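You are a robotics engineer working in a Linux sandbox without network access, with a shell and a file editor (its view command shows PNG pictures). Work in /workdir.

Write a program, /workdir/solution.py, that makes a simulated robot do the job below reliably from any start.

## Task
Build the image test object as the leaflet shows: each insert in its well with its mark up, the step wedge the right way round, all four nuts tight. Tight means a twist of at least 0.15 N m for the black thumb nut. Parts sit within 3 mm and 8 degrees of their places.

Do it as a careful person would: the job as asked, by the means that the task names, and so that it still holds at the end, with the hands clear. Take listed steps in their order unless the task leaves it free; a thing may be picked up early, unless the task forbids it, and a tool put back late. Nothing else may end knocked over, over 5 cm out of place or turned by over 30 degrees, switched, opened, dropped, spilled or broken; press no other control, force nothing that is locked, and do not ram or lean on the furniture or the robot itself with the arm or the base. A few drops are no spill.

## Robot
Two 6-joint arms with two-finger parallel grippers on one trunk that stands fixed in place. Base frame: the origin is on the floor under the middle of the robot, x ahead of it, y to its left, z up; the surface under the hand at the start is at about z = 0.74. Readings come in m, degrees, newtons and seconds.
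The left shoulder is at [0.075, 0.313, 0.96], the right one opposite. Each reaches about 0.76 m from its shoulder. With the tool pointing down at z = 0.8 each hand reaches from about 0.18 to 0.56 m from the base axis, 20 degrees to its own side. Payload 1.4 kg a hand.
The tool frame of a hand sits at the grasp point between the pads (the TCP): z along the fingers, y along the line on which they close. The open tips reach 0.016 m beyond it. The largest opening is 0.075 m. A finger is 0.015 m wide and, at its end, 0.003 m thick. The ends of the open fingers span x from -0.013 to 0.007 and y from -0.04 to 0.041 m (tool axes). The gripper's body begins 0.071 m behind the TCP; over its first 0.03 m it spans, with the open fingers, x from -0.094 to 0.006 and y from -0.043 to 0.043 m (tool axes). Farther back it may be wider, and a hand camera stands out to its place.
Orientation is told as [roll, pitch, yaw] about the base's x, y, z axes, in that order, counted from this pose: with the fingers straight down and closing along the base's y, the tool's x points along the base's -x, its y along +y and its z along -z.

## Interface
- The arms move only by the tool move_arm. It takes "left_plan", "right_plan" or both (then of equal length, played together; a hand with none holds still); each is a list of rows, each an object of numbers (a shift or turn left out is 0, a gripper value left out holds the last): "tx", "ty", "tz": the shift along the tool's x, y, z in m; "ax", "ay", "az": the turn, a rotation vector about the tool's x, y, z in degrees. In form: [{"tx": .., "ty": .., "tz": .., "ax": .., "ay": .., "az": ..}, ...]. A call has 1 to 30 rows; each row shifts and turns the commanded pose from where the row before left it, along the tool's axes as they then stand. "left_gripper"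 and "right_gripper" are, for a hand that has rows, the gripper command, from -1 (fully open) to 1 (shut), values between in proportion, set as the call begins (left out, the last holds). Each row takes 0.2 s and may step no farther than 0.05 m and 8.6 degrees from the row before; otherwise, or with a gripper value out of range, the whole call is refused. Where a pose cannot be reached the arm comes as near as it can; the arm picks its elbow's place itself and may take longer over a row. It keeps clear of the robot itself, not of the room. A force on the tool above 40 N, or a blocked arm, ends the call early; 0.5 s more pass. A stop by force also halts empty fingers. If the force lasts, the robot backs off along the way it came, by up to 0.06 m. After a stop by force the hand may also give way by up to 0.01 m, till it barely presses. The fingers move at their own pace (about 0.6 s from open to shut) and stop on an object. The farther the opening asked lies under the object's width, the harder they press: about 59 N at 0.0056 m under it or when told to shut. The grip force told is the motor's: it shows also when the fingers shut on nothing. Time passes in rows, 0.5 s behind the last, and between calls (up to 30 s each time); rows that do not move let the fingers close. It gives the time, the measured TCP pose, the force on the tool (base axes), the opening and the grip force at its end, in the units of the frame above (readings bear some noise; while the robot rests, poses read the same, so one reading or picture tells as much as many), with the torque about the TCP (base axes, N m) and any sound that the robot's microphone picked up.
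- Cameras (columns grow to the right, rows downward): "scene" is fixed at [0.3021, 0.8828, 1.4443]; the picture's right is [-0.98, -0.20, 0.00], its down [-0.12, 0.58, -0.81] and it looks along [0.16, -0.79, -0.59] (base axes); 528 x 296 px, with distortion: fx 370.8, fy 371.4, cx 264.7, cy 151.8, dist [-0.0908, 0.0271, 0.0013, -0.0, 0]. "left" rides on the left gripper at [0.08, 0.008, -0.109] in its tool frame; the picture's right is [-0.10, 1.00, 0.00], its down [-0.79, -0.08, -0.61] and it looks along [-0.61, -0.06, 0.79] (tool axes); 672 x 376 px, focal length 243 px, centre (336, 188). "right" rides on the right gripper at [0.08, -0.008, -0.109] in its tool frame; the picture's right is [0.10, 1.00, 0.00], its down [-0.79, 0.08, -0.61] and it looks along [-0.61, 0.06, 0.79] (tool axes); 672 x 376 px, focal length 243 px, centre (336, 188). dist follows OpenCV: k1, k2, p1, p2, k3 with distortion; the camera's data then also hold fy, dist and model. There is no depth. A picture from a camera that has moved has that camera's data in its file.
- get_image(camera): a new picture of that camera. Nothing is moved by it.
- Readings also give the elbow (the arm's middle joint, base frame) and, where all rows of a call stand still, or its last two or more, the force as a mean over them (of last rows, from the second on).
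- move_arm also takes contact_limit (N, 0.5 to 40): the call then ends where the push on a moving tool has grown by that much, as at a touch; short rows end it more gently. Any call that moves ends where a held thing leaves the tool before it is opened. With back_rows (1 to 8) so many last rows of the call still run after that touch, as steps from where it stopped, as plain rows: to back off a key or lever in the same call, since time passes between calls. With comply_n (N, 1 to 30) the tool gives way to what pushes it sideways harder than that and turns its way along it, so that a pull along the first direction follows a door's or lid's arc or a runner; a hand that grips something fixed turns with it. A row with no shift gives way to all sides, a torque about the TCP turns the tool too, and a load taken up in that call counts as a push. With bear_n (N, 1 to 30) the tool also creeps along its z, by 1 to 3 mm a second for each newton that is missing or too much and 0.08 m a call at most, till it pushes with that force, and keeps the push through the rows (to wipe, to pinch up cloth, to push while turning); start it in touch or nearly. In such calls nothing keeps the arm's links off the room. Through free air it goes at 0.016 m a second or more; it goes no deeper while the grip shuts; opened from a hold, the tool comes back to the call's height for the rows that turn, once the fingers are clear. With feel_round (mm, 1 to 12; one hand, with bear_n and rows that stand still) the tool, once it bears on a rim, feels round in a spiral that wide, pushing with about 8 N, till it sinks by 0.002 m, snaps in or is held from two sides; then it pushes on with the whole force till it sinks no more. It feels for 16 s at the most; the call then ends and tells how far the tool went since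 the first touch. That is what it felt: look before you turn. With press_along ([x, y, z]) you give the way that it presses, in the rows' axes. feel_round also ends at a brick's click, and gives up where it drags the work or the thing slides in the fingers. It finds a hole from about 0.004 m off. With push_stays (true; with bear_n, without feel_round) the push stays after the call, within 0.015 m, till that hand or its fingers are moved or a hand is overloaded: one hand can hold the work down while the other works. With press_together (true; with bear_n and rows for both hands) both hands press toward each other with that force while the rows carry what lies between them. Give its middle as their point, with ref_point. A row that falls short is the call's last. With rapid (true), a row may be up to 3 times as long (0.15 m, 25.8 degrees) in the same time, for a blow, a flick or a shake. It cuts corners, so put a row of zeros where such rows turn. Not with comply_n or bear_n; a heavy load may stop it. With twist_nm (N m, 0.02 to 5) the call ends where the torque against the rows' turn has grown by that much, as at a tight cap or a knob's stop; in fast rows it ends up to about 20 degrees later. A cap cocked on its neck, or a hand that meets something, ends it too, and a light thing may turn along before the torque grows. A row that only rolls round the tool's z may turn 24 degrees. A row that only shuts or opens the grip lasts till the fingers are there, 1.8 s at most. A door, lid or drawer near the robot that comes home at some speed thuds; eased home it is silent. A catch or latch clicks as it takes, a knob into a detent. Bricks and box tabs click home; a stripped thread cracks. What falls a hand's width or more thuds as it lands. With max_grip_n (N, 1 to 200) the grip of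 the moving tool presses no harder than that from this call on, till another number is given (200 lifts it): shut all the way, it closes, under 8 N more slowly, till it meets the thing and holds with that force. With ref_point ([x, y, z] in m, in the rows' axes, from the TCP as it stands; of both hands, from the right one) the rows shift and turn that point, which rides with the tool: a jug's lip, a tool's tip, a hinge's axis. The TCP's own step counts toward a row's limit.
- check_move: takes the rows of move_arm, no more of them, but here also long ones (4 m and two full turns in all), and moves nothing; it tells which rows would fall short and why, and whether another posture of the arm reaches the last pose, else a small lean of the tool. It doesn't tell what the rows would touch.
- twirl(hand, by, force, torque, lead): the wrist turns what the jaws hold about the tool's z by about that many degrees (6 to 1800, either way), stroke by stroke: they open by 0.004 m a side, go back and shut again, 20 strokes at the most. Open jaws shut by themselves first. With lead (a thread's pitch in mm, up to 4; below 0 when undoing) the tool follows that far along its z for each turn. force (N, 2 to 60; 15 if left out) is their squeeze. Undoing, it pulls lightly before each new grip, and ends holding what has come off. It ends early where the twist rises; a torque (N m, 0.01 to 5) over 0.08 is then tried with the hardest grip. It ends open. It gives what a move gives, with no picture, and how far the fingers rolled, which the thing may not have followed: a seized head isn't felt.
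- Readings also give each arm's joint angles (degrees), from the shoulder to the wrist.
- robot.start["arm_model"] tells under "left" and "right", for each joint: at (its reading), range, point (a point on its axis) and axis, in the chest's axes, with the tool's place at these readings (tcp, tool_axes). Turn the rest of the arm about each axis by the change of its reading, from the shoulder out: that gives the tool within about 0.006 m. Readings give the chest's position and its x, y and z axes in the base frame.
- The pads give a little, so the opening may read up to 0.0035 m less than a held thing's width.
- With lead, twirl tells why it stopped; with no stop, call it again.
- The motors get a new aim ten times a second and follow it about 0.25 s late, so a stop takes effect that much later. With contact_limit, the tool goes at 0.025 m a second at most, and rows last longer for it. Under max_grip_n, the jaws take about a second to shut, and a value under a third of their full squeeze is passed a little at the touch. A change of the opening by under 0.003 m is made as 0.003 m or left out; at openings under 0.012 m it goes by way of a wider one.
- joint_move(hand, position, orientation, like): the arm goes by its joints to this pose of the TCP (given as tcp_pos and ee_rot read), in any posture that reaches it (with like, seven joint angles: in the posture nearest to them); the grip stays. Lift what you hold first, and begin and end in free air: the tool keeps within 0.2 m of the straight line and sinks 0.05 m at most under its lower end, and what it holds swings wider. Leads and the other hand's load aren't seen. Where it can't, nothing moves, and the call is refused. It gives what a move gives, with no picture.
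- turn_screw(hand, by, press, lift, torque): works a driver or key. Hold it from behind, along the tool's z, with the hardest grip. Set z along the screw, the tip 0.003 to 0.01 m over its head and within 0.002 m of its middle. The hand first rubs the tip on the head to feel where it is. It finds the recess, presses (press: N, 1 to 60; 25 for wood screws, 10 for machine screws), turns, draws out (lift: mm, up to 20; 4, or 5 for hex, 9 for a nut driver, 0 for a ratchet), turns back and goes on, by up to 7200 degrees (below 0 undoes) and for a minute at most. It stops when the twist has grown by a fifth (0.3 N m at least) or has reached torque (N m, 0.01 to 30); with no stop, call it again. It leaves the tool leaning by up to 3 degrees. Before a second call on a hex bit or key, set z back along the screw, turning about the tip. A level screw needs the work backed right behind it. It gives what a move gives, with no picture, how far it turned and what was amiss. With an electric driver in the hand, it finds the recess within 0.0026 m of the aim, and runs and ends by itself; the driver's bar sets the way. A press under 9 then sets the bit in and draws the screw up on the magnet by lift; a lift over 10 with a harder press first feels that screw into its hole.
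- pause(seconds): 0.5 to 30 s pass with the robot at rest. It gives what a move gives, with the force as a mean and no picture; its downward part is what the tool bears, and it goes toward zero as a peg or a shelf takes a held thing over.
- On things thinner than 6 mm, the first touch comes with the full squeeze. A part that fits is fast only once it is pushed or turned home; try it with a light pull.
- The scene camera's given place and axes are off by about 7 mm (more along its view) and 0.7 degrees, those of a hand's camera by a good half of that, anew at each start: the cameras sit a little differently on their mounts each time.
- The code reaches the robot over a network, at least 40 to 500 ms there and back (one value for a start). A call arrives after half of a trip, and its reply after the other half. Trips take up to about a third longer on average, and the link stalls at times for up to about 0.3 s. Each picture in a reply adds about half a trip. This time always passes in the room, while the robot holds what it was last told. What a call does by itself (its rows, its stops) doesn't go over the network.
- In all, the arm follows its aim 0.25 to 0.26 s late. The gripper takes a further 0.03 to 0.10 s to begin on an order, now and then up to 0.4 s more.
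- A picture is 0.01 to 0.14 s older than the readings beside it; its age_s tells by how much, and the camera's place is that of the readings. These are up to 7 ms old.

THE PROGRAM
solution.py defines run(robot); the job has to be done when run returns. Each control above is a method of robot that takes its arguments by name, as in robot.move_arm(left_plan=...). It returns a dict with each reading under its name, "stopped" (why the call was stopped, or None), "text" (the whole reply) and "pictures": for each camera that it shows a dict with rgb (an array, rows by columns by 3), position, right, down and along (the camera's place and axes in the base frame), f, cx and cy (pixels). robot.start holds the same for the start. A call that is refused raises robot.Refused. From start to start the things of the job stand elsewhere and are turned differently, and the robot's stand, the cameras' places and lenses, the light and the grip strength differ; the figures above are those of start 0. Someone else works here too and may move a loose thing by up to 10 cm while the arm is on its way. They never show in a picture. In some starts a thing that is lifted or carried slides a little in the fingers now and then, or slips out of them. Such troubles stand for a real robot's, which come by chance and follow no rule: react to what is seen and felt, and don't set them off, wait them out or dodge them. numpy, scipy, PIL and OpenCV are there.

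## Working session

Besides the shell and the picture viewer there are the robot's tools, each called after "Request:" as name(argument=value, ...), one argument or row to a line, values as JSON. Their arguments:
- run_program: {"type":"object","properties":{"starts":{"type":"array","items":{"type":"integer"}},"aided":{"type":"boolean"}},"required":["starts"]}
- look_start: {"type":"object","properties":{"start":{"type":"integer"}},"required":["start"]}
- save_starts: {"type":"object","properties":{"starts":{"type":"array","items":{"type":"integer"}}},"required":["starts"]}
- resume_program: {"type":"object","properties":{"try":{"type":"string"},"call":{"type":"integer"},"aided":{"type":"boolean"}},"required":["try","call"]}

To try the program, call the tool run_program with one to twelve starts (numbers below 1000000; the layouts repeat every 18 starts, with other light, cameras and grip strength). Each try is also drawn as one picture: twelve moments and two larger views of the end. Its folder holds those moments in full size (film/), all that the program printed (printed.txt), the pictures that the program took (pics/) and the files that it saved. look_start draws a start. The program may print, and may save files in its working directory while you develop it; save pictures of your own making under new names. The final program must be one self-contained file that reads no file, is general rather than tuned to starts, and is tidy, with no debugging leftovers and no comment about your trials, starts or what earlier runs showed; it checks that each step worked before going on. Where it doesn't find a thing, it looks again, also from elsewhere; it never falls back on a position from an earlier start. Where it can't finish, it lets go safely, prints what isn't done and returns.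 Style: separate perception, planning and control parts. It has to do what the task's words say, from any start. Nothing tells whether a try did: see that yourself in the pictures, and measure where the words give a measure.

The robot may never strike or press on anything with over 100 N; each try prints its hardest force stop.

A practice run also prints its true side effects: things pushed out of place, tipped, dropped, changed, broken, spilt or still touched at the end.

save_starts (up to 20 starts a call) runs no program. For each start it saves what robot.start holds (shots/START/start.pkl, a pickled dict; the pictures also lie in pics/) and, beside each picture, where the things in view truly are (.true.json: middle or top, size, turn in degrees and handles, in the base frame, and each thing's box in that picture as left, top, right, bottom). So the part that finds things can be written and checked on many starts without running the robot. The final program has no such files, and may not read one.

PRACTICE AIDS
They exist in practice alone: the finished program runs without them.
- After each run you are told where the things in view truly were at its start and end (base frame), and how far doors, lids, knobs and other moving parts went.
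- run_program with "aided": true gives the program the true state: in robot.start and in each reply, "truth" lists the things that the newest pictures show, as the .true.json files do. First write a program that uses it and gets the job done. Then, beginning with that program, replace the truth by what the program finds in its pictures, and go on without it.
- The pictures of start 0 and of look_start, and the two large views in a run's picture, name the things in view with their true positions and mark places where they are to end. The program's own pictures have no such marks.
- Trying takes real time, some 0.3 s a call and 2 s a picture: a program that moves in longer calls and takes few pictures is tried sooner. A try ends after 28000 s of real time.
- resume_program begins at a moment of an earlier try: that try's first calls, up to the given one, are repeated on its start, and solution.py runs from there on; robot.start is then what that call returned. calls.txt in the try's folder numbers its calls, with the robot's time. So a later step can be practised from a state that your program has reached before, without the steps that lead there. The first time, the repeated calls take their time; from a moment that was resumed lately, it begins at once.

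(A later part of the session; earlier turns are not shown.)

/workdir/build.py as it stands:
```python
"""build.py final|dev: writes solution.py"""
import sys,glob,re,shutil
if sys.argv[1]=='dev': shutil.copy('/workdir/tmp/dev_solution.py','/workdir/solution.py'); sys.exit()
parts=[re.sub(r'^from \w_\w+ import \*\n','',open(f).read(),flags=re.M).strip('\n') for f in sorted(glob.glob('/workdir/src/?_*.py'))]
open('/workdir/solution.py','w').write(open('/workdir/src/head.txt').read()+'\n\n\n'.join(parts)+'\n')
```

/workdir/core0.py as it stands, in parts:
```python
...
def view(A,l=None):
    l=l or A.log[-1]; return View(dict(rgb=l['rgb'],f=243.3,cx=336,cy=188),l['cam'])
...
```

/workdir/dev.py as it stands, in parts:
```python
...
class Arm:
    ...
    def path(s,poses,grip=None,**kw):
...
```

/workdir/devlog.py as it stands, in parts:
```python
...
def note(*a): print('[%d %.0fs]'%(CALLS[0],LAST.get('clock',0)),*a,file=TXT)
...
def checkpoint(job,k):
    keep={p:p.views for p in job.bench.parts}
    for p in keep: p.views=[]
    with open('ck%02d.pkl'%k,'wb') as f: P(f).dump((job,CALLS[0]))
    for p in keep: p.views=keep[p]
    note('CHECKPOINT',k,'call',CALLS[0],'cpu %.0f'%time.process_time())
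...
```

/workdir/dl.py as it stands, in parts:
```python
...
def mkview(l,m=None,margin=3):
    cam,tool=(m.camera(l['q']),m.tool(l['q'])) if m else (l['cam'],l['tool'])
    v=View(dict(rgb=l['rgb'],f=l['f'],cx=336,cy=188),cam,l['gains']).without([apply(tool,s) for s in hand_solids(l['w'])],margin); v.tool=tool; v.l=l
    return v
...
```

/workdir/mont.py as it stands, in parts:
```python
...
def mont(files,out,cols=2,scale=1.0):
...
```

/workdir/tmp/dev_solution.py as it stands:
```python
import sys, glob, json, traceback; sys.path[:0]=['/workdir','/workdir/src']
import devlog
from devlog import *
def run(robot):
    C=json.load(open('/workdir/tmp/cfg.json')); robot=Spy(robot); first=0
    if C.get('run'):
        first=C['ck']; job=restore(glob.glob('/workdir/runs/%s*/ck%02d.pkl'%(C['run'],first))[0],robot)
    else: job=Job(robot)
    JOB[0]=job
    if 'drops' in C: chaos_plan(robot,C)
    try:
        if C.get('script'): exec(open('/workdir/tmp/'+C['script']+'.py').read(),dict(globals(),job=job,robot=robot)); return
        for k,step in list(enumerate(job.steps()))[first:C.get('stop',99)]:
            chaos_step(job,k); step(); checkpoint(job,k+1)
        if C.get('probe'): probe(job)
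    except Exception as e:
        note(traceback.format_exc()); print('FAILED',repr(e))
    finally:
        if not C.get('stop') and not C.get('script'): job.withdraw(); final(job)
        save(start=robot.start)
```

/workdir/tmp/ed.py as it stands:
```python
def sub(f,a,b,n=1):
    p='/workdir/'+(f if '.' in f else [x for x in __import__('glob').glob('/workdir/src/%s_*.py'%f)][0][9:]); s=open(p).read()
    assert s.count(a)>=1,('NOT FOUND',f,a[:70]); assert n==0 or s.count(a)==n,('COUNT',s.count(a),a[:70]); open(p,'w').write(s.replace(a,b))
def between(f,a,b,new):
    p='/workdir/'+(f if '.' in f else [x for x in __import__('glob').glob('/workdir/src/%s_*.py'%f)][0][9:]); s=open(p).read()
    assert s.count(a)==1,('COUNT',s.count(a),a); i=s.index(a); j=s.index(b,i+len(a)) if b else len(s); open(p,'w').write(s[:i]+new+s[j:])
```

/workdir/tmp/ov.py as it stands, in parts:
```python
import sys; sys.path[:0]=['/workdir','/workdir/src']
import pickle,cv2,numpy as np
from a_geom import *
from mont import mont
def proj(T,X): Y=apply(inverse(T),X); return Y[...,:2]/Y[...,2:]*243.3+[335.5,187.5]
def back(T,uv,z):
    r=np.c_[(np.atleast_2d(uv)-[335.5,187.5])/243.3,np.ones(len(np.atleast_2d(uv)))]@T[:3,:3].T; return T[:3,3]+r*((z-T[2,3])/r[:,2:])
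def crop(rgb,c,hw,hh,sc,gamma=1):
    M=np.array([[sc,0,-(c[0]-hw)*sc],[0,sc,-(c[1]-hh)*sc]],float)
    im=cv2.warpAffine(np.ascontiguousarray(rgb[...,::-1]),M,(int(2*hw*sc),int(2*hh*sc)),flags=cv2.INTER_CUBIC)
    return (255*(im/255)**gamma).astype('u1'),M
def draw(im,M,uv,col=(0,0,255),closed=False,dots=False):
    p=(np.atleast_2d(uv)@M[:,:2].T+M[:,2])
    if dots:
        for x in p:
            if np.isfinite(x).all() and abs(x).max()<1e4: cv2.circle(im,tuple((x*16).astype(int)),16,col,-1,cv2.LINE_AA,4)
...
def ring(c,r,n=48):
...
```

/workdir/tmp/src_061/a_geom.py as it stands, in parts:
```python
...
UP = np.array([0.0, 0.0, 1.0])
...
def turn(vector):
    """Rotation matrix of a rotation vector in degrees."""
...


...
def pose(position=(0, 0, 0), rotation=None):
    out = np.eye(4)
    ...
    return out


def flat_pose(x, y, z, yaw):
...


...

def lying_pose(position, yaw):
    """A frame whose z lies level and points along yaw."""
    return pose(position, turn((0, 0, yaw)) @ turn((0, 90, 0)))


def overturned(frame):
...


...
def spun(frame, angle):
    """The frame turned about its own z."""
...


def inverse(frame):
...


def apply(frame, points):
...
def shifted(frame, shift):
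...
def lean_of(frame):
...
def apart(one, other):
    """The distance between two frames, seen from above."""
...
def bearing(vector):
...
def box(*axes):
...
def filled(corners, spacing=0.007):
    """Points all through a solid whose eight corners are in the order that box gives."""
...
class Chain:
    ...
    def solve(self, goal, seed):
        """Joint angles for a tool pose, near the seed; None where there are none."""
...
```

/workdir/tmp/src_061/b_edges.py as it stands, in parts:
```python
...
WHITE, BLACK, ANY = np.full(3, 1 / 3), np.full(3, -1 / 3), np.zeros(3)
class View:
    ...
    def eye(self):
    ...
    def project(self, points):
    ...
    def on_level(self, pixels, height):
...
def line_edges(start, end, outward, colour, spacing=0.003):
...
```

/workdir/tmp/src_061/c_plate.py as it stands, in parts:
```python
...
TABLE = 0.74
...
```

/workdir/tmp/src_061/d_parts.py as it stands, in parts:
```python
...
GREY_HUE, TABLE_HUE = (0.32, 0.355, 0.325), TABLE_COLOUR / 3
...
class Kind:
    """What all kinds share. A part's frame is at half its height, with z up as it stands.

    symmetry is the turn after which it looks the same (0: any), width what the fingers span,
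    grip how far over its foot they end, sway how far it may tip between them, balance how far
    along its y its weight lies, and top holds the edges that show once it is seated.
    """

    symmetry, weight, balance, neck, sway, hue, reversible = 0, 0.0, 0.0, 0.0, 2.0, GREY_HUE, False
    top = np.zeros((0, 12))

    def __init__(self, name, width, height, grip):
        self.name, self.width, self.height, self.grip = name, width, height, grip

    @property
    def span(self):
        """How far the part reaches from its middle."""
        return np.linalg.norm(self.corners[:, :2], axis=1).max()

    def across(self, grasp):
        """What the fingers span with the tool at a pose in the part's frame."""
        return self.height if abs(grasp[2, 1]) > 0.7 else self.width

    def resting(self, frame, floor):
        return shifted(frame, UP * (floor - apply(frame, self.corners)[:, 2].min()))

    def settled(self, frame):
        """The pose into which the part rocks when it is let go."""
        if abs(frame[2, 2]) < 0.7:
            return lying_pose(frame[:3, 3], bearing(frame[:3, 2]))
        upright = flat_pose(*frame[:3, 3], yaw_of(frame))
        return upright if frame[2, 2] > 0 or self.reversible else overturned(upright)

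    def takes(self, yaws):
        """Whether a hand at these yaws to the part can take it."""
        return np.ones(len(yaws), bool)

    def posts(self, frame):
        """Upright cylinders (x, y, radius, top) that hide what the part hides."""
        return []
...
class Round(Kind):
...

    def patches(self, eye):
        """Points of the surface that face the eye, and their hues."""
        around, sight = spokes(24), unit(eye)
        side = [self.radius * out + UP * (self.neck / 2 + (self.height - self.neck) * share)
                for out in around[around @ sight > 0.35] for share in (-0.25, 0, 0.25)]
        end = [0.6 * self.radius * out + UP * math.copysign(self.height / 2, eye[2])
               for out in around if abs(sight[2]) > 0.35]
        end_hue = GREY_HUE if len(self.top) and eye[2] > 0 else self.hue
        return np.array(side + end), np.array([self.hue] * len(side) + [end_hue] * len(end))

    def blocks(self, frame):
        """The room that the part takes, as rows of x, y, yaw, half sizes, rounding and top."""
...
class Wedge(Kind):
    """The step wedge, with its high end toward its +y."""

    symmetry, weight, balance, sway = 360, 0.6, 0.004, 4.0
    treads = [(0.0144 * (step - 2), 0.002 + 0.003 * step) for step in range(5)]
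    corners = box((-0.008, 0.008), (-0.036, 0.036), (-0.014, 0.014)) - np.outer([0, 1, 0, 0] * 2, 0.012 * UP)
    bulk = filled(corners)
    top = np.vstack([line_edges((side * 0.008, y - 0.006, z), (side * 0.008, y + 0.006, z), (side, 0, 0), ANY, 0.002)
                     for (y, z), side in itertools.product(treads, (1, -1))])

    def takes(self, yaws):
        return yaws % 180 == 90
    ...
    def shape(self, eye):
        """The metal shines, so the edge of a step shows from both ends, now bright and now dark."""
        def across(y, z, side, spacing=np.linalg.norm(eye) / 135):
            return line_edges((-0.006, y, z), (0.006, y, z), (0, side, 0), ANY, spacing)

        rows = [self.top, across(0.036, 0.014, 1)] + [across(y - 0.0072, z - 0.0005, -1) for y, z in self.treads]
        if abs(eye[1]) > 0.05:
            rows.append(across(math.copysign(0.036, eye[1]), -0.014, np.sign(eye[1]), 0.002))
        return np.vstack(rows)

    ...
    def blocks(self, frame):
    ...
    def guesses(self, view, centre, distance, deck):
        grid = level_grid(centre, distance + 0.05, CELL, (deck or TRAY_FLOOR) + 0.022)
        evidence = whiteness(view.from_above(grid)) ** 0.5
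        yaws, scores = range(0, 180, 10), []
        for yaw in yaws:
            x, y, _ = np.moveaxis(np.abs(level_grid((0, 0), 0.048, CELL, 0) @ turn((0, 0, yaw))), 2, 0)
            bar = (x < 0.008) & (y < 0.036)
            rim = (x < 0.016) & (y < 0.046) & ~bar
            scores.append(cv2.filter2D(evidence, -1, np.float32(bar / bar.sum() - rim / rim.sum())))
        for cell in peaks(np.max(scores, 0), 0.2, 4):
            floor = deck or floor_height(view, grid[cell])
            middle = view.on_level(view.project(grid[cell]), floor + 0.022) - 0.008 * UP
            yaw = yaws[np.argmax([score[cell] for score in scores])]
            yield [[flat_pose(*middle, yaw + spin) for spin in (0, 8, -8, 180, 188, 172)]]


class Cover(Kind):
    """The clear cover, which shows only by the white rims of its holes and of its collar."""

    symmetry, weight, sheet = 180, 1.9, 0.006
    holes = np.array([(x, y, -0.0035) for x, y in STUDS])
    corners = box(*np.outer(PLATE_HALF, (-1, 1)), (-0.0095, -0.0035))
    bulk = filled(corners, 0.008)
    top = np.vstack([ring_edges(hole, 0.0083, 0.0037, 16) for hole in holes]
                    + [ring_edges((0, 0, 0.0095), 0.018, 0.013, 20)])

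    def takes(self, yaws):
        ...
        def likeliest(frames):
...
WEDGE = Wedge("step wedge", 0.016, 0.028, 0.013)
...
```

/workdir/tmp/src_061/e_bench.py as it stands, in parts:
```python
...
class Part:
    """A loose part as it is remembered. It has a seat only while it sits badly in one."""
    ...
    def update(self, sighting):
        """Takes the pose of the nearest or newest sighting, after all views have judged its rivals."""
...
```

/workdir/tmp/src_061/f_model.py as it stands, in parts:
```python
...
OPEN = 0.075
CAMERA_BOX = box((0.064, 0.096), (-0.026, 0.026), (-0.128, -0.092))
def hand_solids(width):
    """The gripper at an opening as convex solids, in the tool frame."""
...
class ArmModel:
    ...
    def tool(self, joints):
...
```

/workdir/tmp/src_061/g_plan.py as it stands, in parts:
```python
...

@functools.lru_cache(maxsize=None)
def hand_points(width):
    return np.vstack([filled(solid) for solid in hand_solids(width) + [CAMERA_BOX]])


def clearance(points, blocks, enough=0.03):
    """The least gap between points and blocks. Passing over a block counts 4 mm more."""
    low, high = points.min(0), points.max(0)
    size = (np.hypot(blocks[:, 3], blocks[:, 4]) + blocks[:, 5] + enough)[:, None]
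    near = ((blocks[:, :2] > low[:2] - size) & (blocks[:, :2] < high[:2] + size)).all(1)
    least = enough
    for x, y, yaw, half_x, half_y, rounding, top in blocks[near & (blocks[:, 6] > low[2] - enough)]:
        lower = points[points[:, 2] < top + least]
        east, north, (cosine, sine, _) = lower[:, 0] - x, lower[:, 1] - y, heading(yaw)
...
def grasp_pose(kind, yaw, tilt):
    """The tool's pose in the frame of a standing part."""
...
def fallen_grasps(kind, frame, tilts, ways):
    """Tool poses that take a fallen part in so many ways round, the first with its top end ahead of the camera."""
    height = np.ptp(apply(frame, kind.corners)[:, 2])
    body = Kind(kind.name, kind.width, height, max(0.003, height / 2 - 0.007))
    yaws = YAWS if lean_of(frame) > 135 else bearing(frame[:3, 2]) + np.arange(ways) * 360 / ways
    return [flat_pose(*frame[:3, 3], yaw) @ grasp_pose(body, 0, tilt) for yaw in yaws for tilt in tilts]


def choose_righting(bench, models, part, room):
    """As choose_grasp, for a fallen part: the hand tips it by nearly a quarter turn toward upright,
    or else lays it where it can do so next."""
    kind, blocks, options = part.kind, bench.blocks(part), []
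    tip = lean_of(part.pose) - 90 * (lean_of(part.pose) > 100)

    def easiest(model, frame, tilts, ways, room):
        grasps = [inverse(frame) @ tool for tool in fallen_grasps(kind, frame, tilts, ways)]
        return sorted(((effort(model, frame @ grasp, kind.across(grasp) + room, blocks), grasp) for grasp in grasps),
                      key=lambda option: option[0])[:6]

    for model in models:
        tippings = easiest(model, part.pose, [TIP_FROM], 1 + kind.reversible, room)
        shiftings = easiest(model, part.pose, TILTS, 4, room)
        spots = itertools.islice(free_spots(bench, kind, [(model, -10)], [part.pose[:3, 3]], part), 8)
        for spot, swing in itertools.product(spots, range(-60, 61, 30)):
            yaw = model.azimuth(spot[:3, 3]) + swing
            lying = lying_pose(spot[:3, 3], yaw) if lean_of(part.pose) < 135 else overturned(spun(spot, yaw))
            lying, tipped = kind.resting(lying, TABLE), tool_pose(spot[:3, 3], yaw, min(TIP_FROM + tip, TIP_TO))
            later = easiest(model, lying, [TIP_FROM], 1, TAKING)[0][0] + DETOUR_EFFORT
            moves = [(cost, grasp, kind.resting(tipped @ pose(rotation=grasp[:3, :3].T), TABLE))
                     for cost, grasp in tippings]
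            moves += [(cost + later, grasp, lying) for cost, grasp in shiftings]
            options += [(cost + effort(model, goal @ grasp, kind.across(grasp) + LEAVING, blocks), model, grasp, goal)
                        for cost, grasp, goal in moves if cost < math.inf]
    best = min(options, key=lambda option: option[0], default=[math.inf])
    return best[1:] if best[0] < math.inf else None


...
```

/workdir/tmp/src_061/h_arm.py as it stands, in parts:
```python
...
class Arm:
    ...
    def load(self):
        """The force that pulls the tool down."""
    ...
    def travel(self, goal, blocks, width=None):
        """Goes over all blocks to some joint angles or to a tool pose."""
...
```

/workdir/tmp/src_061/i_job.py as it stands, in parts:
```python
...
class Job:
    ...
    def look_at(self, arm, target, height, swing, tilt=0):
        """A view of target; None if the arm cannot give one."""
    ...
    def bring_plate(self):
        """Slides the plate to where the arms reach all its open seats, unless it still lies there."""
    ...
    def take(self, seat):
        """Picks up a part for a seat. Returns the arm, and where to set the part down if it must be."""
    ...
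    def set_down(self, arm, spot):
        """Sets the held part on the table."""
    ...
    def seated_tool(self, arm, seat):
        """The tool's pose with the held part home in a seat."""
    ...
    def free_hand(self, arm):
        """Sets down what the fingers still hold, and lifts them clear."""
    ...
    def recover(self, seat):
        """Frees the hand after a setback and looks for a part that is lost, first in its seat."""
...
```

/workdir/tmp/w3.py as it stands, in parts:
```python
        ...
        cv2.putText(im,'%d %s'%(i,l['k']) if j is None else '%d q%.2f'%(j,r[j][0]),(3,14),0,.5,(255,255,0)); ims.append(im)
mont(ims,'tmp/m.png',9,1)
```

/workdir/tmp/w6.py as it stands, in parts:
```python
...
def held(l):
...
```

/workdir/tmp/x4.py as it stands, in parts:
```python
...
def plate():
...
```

```bash
cd /workdir && cat > tmp/e1.py <<'E'
import sys; sys.path.insert(0,'/workdir/tmp')
from ed import *
sub('a','''def lying_pose(position, yaw):
    """A frame whose z lies level and points along yaw."""
    return pose(position, turn((0, 0, yaw)) @ turn((0, 90, 0)))
''','''def lying_pose(position, yaw, x_up=False):
    """A frame whose z lies level and points along yaw."""
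    return spun(pose(position, turn((0, 0, yaw)) @ turn((0, 90, 0))), 180 * x_up)
''')
sub('d','''    along its y its weight lies, and top holds the edges that show once it is seated.
    """

    symmetry, weight, balance, neck, sway, hue, reversible = 0, 0.0, 0.0, 0.0, 2.0, GREY_HUE, False
''','''    along its y its weight lies, waist how far along its z it is taken when it has fallen, and
    top holds the edges that show once it is seated.
    """

    symmetry, weight, balance, waist, neck, sway, hue, reversible = 0, 0.0, 0.0, 0.0, 0.0, 2.0, GREY_HUE, False
''')
sub('d','return lying_pose(frame[:3, 3], bearing(frame[:3, 2]))','return lying_pose(frame[:3, 3], bearing(frame[:3, 2]), frame[2, 0] > 0)')
sub('d','symmetry, weight, balance, sway = 360, 0.6, 0.004, 4.0','symmetry, weight, balance, waist, sway, length = 360, 0.6, 0.004, -0.005, 4.0, 0.072')
sub('d','''    def takes(self, yaws):
        return yaws % 180 == 90

    def rivals(self, frame):
        return [spun(frame, flip) @ pose((0, 0.0144 * steps, 0)) for flip in (0, 180) for steps in range(-2, 3)]
''','''    def across(self, grasp):
        return (self.width, self.length, 0.0245)[np.abs(grasp[:3, 1]).argmax()]

    def takes(self, yaws):
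        return yaws % 180 == 90

    def rivals(self, frame):
        ways = [frame] if lean_of(frame) < 45 else [frame, overturned(frame @ pose(-0.006 * UP))]
        return [spun(way, flip) @ pose((0, 0.0144 * steps, 0))
                for way in ways for flip in (0, 180) for steps in range(-2, 3)]
''')
sub('d','''        rows = [self.top, across(0.036''','''        if abs(eye[0]) > abs(eye[2]):
            return self.flank(math.copysign(0.008, eye[0]))
        rows = [self.top, across(0.036''')
sub('d','''    def patches(self, eye):
        points = np.array([(x, y, z) for y, z in self.treads for x in (-0.004, 0.004)])
''','''    @functools.lru_cache(maxsize=None)
    def flank(self, x):
        """The outline of one of its stepped sides, and the seams between the steps."""
        lines = [((-0.034, -0.014), (0.034, -0.014), -UP), ((0.036, -0.012), (0.036, 0.012), (0, 1, 0))]
        for y, z in self.treads:
            lines += [((y - 0.006, z), (y + 0.006, z), UP), ((y - 0.0072, -0.012), (y - 0.0072, z - 0.002), (0, -1, 0))]
        return np.vstack([line_edges((x, *start), (x, *end), outward, ANY, 0.002) for start, end, outward in lines])

    def patches(self, eye):
        points = np.array([(x, y, z) for y, z in self.treads for x in (-0.004, 0.004)])
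        if abs(eye[0]) > abs(eye[2]):
            points = box([math.copysign(0.008, eye[0])], points[::2, 1], (-0.01, -0.002))
''')
between('d','''            middle = view.on_level(view.project(grid[cell]), floor + 0.022) - 0.008 * UP''','''

class Cover''','''            high, low = (view.on_level(view.project(grid[cell]), floor + top) - 0.008 * UP for top in (0.022, 0.016))
            ways = yaws[np.argmax([score[cell] for score in scores])] + np.array([0, 8, -8, 180, 188, 172])
            yield ([flat_pose(*high, yaw) for yaw in ways],
                   [lying_pose(low, yaw, x_up) @ pose(0.003 * UP) for yaw in ways for x_up in (False, True)])
''')
sub('g','hand_solids(width) + [CAMERA_BOX]','hand_solids(min(width, OPEN)) + [CAMERA_BOX]')
sub('g','''    return [flat_pose(*frame[:3, 3], yaw) @ grasp_pose(body, 0, tilt) for yaw in yaws for tilt in tilts]''','''    middle = apply(frame, kind.waist * UP)
    return [flat_pose(*middle, yaw) @ grasp_pose(body, 0, tilt) for yaw in yaws for tilt in tilts]''')
sub('g','''            lying = lying_pose(spot[:3, 3], yaw) if lean_of(part.pose) < 135 else overturned(spun(spot, yaw))
''','''            lying = (lying_pose(spot[:3, 3], yaw, part.pose[2, 0] > 0) if lean_of(part.pose) < 135
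                     else overturned(spun(spot, yaw)))
''')
E
python3 tmp/e1.py
cat > tmp/w1.py <<'E'
# repeated wedge drops
C=json.load(open('/workdir/tmp/cfg.json'))
rng=np.random.default_rng(int(robot.start['pictures']['scene']['rgb'].sum())+C.get('seed',0)) if not C.get('run') else np.random.default_rng(C.get('seed',0))
b=job.bench
if not C.get('run'):
    for k,step in list(enumerate(job.steps()))[:C.get('first',10)]: step()
    job.bring_plate(); checkpoint(job,10)
seat=b.seats[9]; home=b.likeliest(WEDGE)[0].pose
def wtruth():
    d=robot.get_image(camera='scene'); return next((t for t in d.get('truth') or [] if 'wedge' in t['name']),None)
def report(arm,at):
    t=None
    for sw in (0,60,-60):
        job.look_at(arm,at*(1,1,0)+UP*TABLE,0.19,sw)
        t=next((t for t in LAST['get_image'].get('truth') or [] if 'wedge' in t['name']),t)
        if t: at=np.array(t['centre'])
    return t
for n in range(C.get('n',6)):
    troubled=n>0; ok=False
    for tr in range(C.get('tries',7)):
        try:
            if troubled: job.recover(seat)
            troubled=False
            if seat in b.filled:
                b.filled.remove(seat); b.parts.append(Part(WEDGE,b.plate@seat.frame,1.0,seat))
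            arm,spot=job.take(seat)
            if arm.held.fallen: job.set_down(arm,spot); note('X righting move'); continue
            ok=True; break
        except Setback as e: note('X setback',e); troubled=True
    if not ok: note('X STUCK'); break
    try:
        if spot is None and apart(arm.tool,b.plate)>0.15: goal=job.seated_tool(arm,seat)(0.04)
        elif spot is not None and apart(arm.tool,spot)>0.1: goal=shifted(spot@inverse(arm.grip),UP*.015)
        else:
            goal=next(g for g in (shifted(pose((rng.uniform(.28,.48),arm.model.side*rng.uniform(.15,.4),.79),arm.tool[:3,:3]),0) for _ in range(200)) if arm.model.solve(g,elbow=30) is not None)
        CH.update(step=10,drops={10},rng=rng); arm.travel(goal,b.blocks()); note('X no drop'); CH['drops']=set()
    except Setback as e:
        at=arm.tool[:3,3]; CH['drops']=set(); job.free_hand(arm); t=report(arm,at); note('X DROP',n,at*100,t and (t['centre'],t['yaw'],t['tilt'],t['foot_top_z']),'view',len(LOG))
E
echo '{"script":"w1","n":8}' > tmp/cfg.json; python3 build.py dev; ./r ov; cd src && python3 -c "import i_job"
```

```text
(no output)
```

Request:
run_program(
  starts=[424102,3,8,13],
  aided=true,
)

```text
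start 424102: the program ran to its end; ended at 654 s after 331 calls; force stops 0; side effects: ip wedge is still touched; picture: runs/062_start424102/film.png
truly, at the start (base frame, m): pink insert plate middle [0.463, 0.134, 0.766], turned 98.0 degrees; blue fibre insert middle [0.545, 0.39, 0.758], turned -90.0 degrees; yellow speck insert middle [0.649, 0.456, 0.758], turned -90.0 degrees; green mass insert middle [0.597, 0.324, 0.758], turned -90.0 degrees; green mass insert middle [0.649, 0.39, 0.758], turned -90.0 degrees; blue fibre insert middle [0.597, 0.456, 0.758], turned -90.0 degrees; yellow speck insert middle [0.545, 0.324, 0.758], turned -90.0 degrees; yellow speck insert middle [0.597, 0.39, 0.758], turned -90.0 degrees; green mass insert middle [0.545, 0.456, 0.758], turned -90.0 degrees; blue fibre insert middle [0.649, 0.324, 0.758], turned -90.0 degrees; step wedge middle [0.441, 0.354, 0.758], turned 0.0 degrees; clear cover plate middle [0.556, -0.079, 0.753], turned -4.0 degrees; red contrast plug middle [0.35, -0.17, 0.751], turned -40.0 degrees; white spacer middle [0.493, 0.456, 0.753], turned -90.0 degrees; white spacer middle [0.493, 0.39, 0.753], turned -90.0 degrees; white spacer middle [0.493, 0.324, 0.753], turned -90.0 degrees
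truly, at the end (base frame, m): pink insert plate middle [0.338, -0.022, 0.766], turned 88.0 degrees; blue fibre insert middle [0.298, -0.074, 0.764], turned -92.0 degrees; yellow speck insert middle [0.374, -0.077, 0.764], turned -128.0 degrees; green mass insert middle [0.301, 0.001, 0.764], turned -163.0 degrees; green mass insert middle [0.336, -0.075, 0.764], turned -128.0 degrees; blue fibre insert middle [0.377, -0.002, 0.764], turned -93.0 degrees; yellow speck insert middle [0.299, -0.036, 0.764], turned -128.0 degrees; yellow speck insert middle [0.338, 0.001, 0.764], turned -128.0 degrees; green mass insert middle [0.375, -0.04, 0.764], turned -92.0 degrees; blue fibre insert middle [0.337, -0.037, 0.764], turned -94.0 degrees; step wedge middle [0.349, 0.036, 0.769], turned -81.0 degrees; clear cover plate middle [0.556, -0.079, 0.753], turned -4.0 degrees; red contrast plug middle [0.35, -0.17, 0.751], turned -40.0 degrees; white spacer middle [0.493, 0.456, 0.753], turned -90.0 degrees; white spacer middle [0.493, 0.39, 0.753], turned -90.0 degrees; white spacer middle [0.493, 0.324, 0.753], turned -90.0 degrees

start 3: the program ran to its end; ended at 1243 s after 464 calls; force stops 0; side effects: none; picture: runs/062_start3/film.png
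truly, at the start (base frame, m): pink insert plate middle [0.456, -0.005, 0.766], turned 179.0 degrees; blue fibre insert middle [0.545, 0.29, 0.758], turned -90.0 degrees; yellow speck insert middle [0.649, 0.356, 0.758], turned -90.0 degrees; green mass insert middle [0.597, 0.224, 0.758], turned -90.0 degrees; green mass insert middle [0.649, 0.29, 0.758], turned -90.0 degrees; blue fibre insert middle [0.597, 0.356, 0.758], turned -90.0 degrees; yellow speck insert middle [0.545, 0.224, 0.758], turned -90.0 degrees; yellow speck insert middle [0.597, 0.29, 0.758], turned -90.0 degrees; green mass insert middle [0.545, 0.356, 0.758], turned -90.0 degrees; blue fibre insert middle [0.649, 0.224, 0.758], turned -90.0 degrees; step wedge middle [0.441, 0.254, 0.758], turned 0.0 degrees; clear cover plate middle [0.545, -0.176, 0.753], turned 0.0 degrees; red contrast plug middle [0.253, -0.242, 0.751], turned 144.0 degrees; white spacer middle [0.493, 0.356, 0.753], turned -90.0 degrees; white spacer middle [0.493, 0.29, 0.753], turned -90.0 degrees; white spacer middle [0.493, 0.224, 0.753], turned -90.0 degrees
truly, at the end (base frame, m): pink insert plate middle [0.333, -0.004, 0.766], turned 99.0 degrees; yellow speck insert middle [0.378, -0.052, 0.764], turned -117.0 degrees; green mass insert middle [0.373, -0.015, 0.764], turned -171.0 degrees; blue fibre insert middle [0.367, 0.023, 0.764], turned -81.0 degrees; green mass insert middle [0.341, -0.057, 0.764], turned -117.0 degrees; step wedge middle [0.453, 0.082, 0.748], turned -40.0 degrees; clear cover plate middle [0.545, -0.176, 0.753], turned 0.0 degrees; red contrast plug middle [0.253, -0.242, 0.751], turned 144.0 degrees; white spacer middle [0.493, 0.29, 0.753], turned -90.0 degrees; white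 spacer middle [0.53, 0.259, 0.753], turned -111.0 degrees; white spacer middle [0.441, 0.356, 0.753], turned -90.0 degrees; black thumb nut middle [0.649, -0.284, 0.751], turned -90.0 degrees; black thumb nut middle [0.597, -0.284, 0.751], turned -90.0 degrees; black thumb nut middle [0.545, -0.284, 0.751], turned -90.0 degrees; black thumb nut middle [0.474, -0.295, 0.751], turned 95.0 degrees; insert tray middle [0.545, 0.29, 0.746], turned -90.0 degrees

start 8: the program ran to its end; ended at 793 s after 387 calls; force stops 0; side effects: none; picture: runs/062_start8/film.png
truly, at the start (base frame, m): pink insert plate middle [0.457, -0.084, 0.766], turned -162.0 degrees; blue fibre insert middle [0.547, 0.166, 0.758], turned -86.0 degrees; yellow speck insert middle [0.646, 0.239, 0.758], turned -86.0 degrees; green mass insert middle [0.604, 0.104, 0.758], turned -86.0 degrees; green mass insert middle [0.651, 0.174, 0.758], turned -86.0 degrees; blue fibre insert middle [0.594, 0.236, 0.758], turned -86.0 degrees; yellow speck insert middle [0.552, 0.1, 0.758], turned -86.0 degrees; yellow speck insert middle [0.599, 0.17, 0.758], turned -86.0 degrees; green mass insert middle [0.542, 0.232, 0.758], turned -86.0 degrees; blue fibre insert middle [0.655, 0.108, 0.758], turned -86.0 degrees; step wedge middle [0.446, 0.123, 0.758], turned 4.0 degrees; clear cover plate middle [0.545, -0.276, 0.753], turned 0.0 degrees; red contrast plug middle [0.304, -0.333, 0.751], turned -118.0 degrees; white spacer middle [0.49, 0.228, 0.753], turned -86.0 degrees; white spacer middle [0.495, 0.162, 0.753], turned -86.0 degrees; white spacer middle [0.5, 0.096, 0.753], turned -86.0 degrees
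truly, at the end (base frame, m): pink insert plate middle [0.328, -0.018, 0.766], turned -93.0 degrees; blue fibre insert middle [0.368, 0.035, 0.764], turned -94.0 degrees; yellow speck insert middle [0.293, 0.037, 0.764], turned -165.0 degrees; green mass insert middle [0.366, -0.042, 0.764], turned -160.0 degrees; green mass insert middle [0.291, -0.001, 0.764], turned -125.0 degrees; blue fibre insert middle [0.29, -0.038, 0.764], turned -91.0 degrees; yellow speck insert middle [0.367, -0.004, 0.764], turned 52.0 degrees; yellow speck insert middle [0.327, -0.04, 0.764], turned -165.0 degrees; green mass insert middle [0.331, 0.037, 0.764], turned -34.0 degrees; blue fibre insert middle [0.329, -0.003, 0.764], turned -96.0 degrees; step wedge middle [0.366, -0.135, 0.754], turned -94.0 degrees; clear cover plate middle [0.545, -0.276, 0.753], turned 0.0 degrees; red contrast plug middle [0.304, -0.333, 0.751], turned -118.0 degrees; white spacer middle [0.49, 0.229, 0.753], turned -86.0 degrees; white spacer middle [0.495, 0.163, 0.753], turned -86.0 degrees; white spacer middle [0.499, 0.097, 0.753], turned -86.0 degrees

start 13: the program ran to its end; ended at 1116 s after 405 calls; force stops 0; side effects: none; picture: runs/062_start13/film.png
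truly, at the start (base frame, m): pink insert plate middle [0.485, 0.04, 0.766], turned -101.0 degrees; blue fibre insert middle [0.542, 0.288, 0.758], turned -92.0 degrees; yellow speck insert middle [0.648, 0.351, 0.758], turned -92.0 degrees; green mass insert middle [0.592, 0.221, 0.758], turned -92.0 degrees; green mass insert middle [0.646, 0.285, 0.758], turned -92.0 degrees; blue fibre insert middle [0.596, 0.353, 0.758], turned -92.0 degrees; yellow speck insert middle [0.54, 0.222, 0.758], turned -92.0 degrees; yellow speck insert middle [0.594, 0.287, 0.758], turned -92.0 degrees; green mass insert middle [0.544, 0.354, 0.758], turned -92.0 degrees; blue fibre insert middle [0.644, 0.219, 0.758], turned -92.0 degrees; step wedge middle [0.437, 0.255, 0.758], turned -2.0 degrees; clear cover plate middle [0.545, -0.176, 0.753], turned 0.0 degrees; red contrast plug middle [0.357, -0.199, 0.751], turned -97.0 degrees; white spacer middle [0.492, 0.356, 0.753], turned -92.0 degrees; white spacer middle [0.49, 0.29, 0.753], turned -92.0 degrees; white spacer middle [0.488, 0.224, 0.753], turned -92.0 degrees
truly, at the end (base frame, m): pink insert plate middle [0.324, -0.022, 0.766], turned -91.0 degrees; blue fibre insert middle [0.362, 0.032, 0.764], turned -91.0 degrees; yellow speck insert middle [0.287, 0.032, 0.764], turned -163.0 degrees; green mass insert middle [0.361, -0.044, 0.764], turned -21.0 degrees; green mass insert middle [0.287, -0.006, 0.764], turned 178.0 degrees; blue fibre insert middle [0.285, -0.043, 0.764], turned -92.0 degrees; yellow speck insert middle [0.361, -0.006, 0.764], turned 125.0 degrees; yellow speck insert middle [0.324, -0.044, 0.764], turned -19.0 degrees; green mass insert middle [0.324, 0.032, 0.764], turned -127.0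 degrees; blue fibre insert middle [0.324, -0.007, 0.764], turned -90.0 degrees; step wedge middle [0.491, 0.074, 0.748], turned -105.0 degrees; clear cover plate middle [0.545, -0.176, 0.753], turned 0.0 degrees; red contrast plug middle [0.357, -0.199, 0.751], turned -97.0 degrees; white spacer middle [0.492, 0.356, 0.753], turned -92.0 degrees; white spacer middle [0.49, 0.29, 0.753], turned -92.0 degrees; white spacer middle [0.488, 0.224, 0.753], turned -92.0 degrees
```

```bash
cd /workdir; for s in 424102 3 8 13; do echo == $s; grep -E " X |STOPPED|Trace|Error" runs/062_start$s/dev.txt | sed 's/  */ /g' | cut -c1-140; done
```

```text
== 424102
[246 502s] X DROP 0 [33.2 4. 84.4] ([0.35, 0.024, 0.769], 90.0, 90, [0.761, 0.777]) view 81
[260 531s] X setback the fingers missed the step wedge
[270 546s] X setback no step wedge can be reached
[280 562s] X setback the step wedge is not where it was
[290 578s] X setback the step wedge is not where it was
[306 612s] X setback the fingers missed the step wedge
[319 635s] X setback the fingers missed the step wedge
[331 654s] X setback the fingers missed the step wedge
[331 654s] X STUCK
== 3
[209 406s] X DROP 0 [33. 6.9 85.8] ([0.443, 0.15, 0.754], 123.0, 0, [0.74, 0.768]) view 65
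[229 442s] X DROP 1 [44. 15.2 85.1] ([0.447, 0.158, 0.754], 114.0, 0, [0.74, 0.768]) view 70
[249 478s] X DROP 2 [35.3 7.6 85.2] ([0.453, 0.082, 0.748], -40.0, 90, [0.74, 0.756]) view 75
[262 518s] X setback the step wedge is not where it was
[306 658s] X setback no step wedge was found
[334 765s] X setback the fingers missed the step wedge
[368 885s] X setback no step wedge was found
[402 1012s] X setback no step wedge was found
[436 1137s] X setback no step wedge was found
[464 1243s] X setback the fingers missed the step wedge
[464 1243s] X STUCK
== 8
[211 404s] X DROP 0 [38.5 13.4 84.3] ([0.378, 0.129, 0.754], -176.0, 96, [0.739, 0.769]) view 65
[233 456s] X setback the step wedge is not where it was
[246 498s] X setback the step wedge is not where it was
[267 561s] X righting move
[274 581s] X setback the fingers missed the step wedge
[299 650s] X righting move
[314 680s] X DROP 1 [ 34.9 -10. 85. ] ([0.366, -0.135, 0.754], -94.0, 50, [0.739, 0.77]) view 95
[323 694s] X setback the fingers missed the step wedge
[337 716s] X setback the fingers missed the step wedge
[347 730s] X setback the fingers missed the step wedge
[359 750s] X setback the fingers missed the step wedge
[367 761s] X setback the fingers missed the step wedge
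[375 773s] X setback the fingers missed the step wedge
[387 793s] X setback the fingers missed the step wedge
[387 793s] X STUCK
== 13
[211 436s] X DROP 0 [38. -3. 83.4] ([0.491, 0.074, 0.748], -105.0, 90, [0.74, 0.756]) view 65
[255 580s] X setback no step wedge was found
[289 706s] X setback no step wedge was found
[296 725s] X setback the step wedge is not where it was
[330 850s] X setback no step wedge was found
[364 974s] X setback no step wedge was found
[371 993s] X setback the step wedge is not where it was
[405 1116s] X setback no step wedge was found
[405 1116s] X STUCK
```

```bash
cd /workdir && cat > tmp/w2.py <<'E'
from dl import *
# w2 RUN:i,i,i ... crops around the true wedge
ims=[]
for a in sys.argv[1:]:
    r,idx=a.split(':'); D=load(r); c=None
    for i,l in enumerate(D['log']):
        t=next((t for t in l['truth'] or [] if 'wedge' in t['name']),None)
        if t: c=np.array(t['centre'])
        if str(i) in idx.split(','):
            v=mkview(l); im,M=crop(l['rgb'],v.project(c),80,70,1.9); cv2.putText(im,'%s %d'%(r[9:],i),(3,12),0,.45,(255,255,0)); ims.append(im)
mont(ims,'tmp/m.png',5,1)
E
./r w2 062_start424102:78,79,80 062_start3:72,73,74 062_start8:62,63,64,92,93,94 062_start13:62,63,64
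```

```text
(no output)
```

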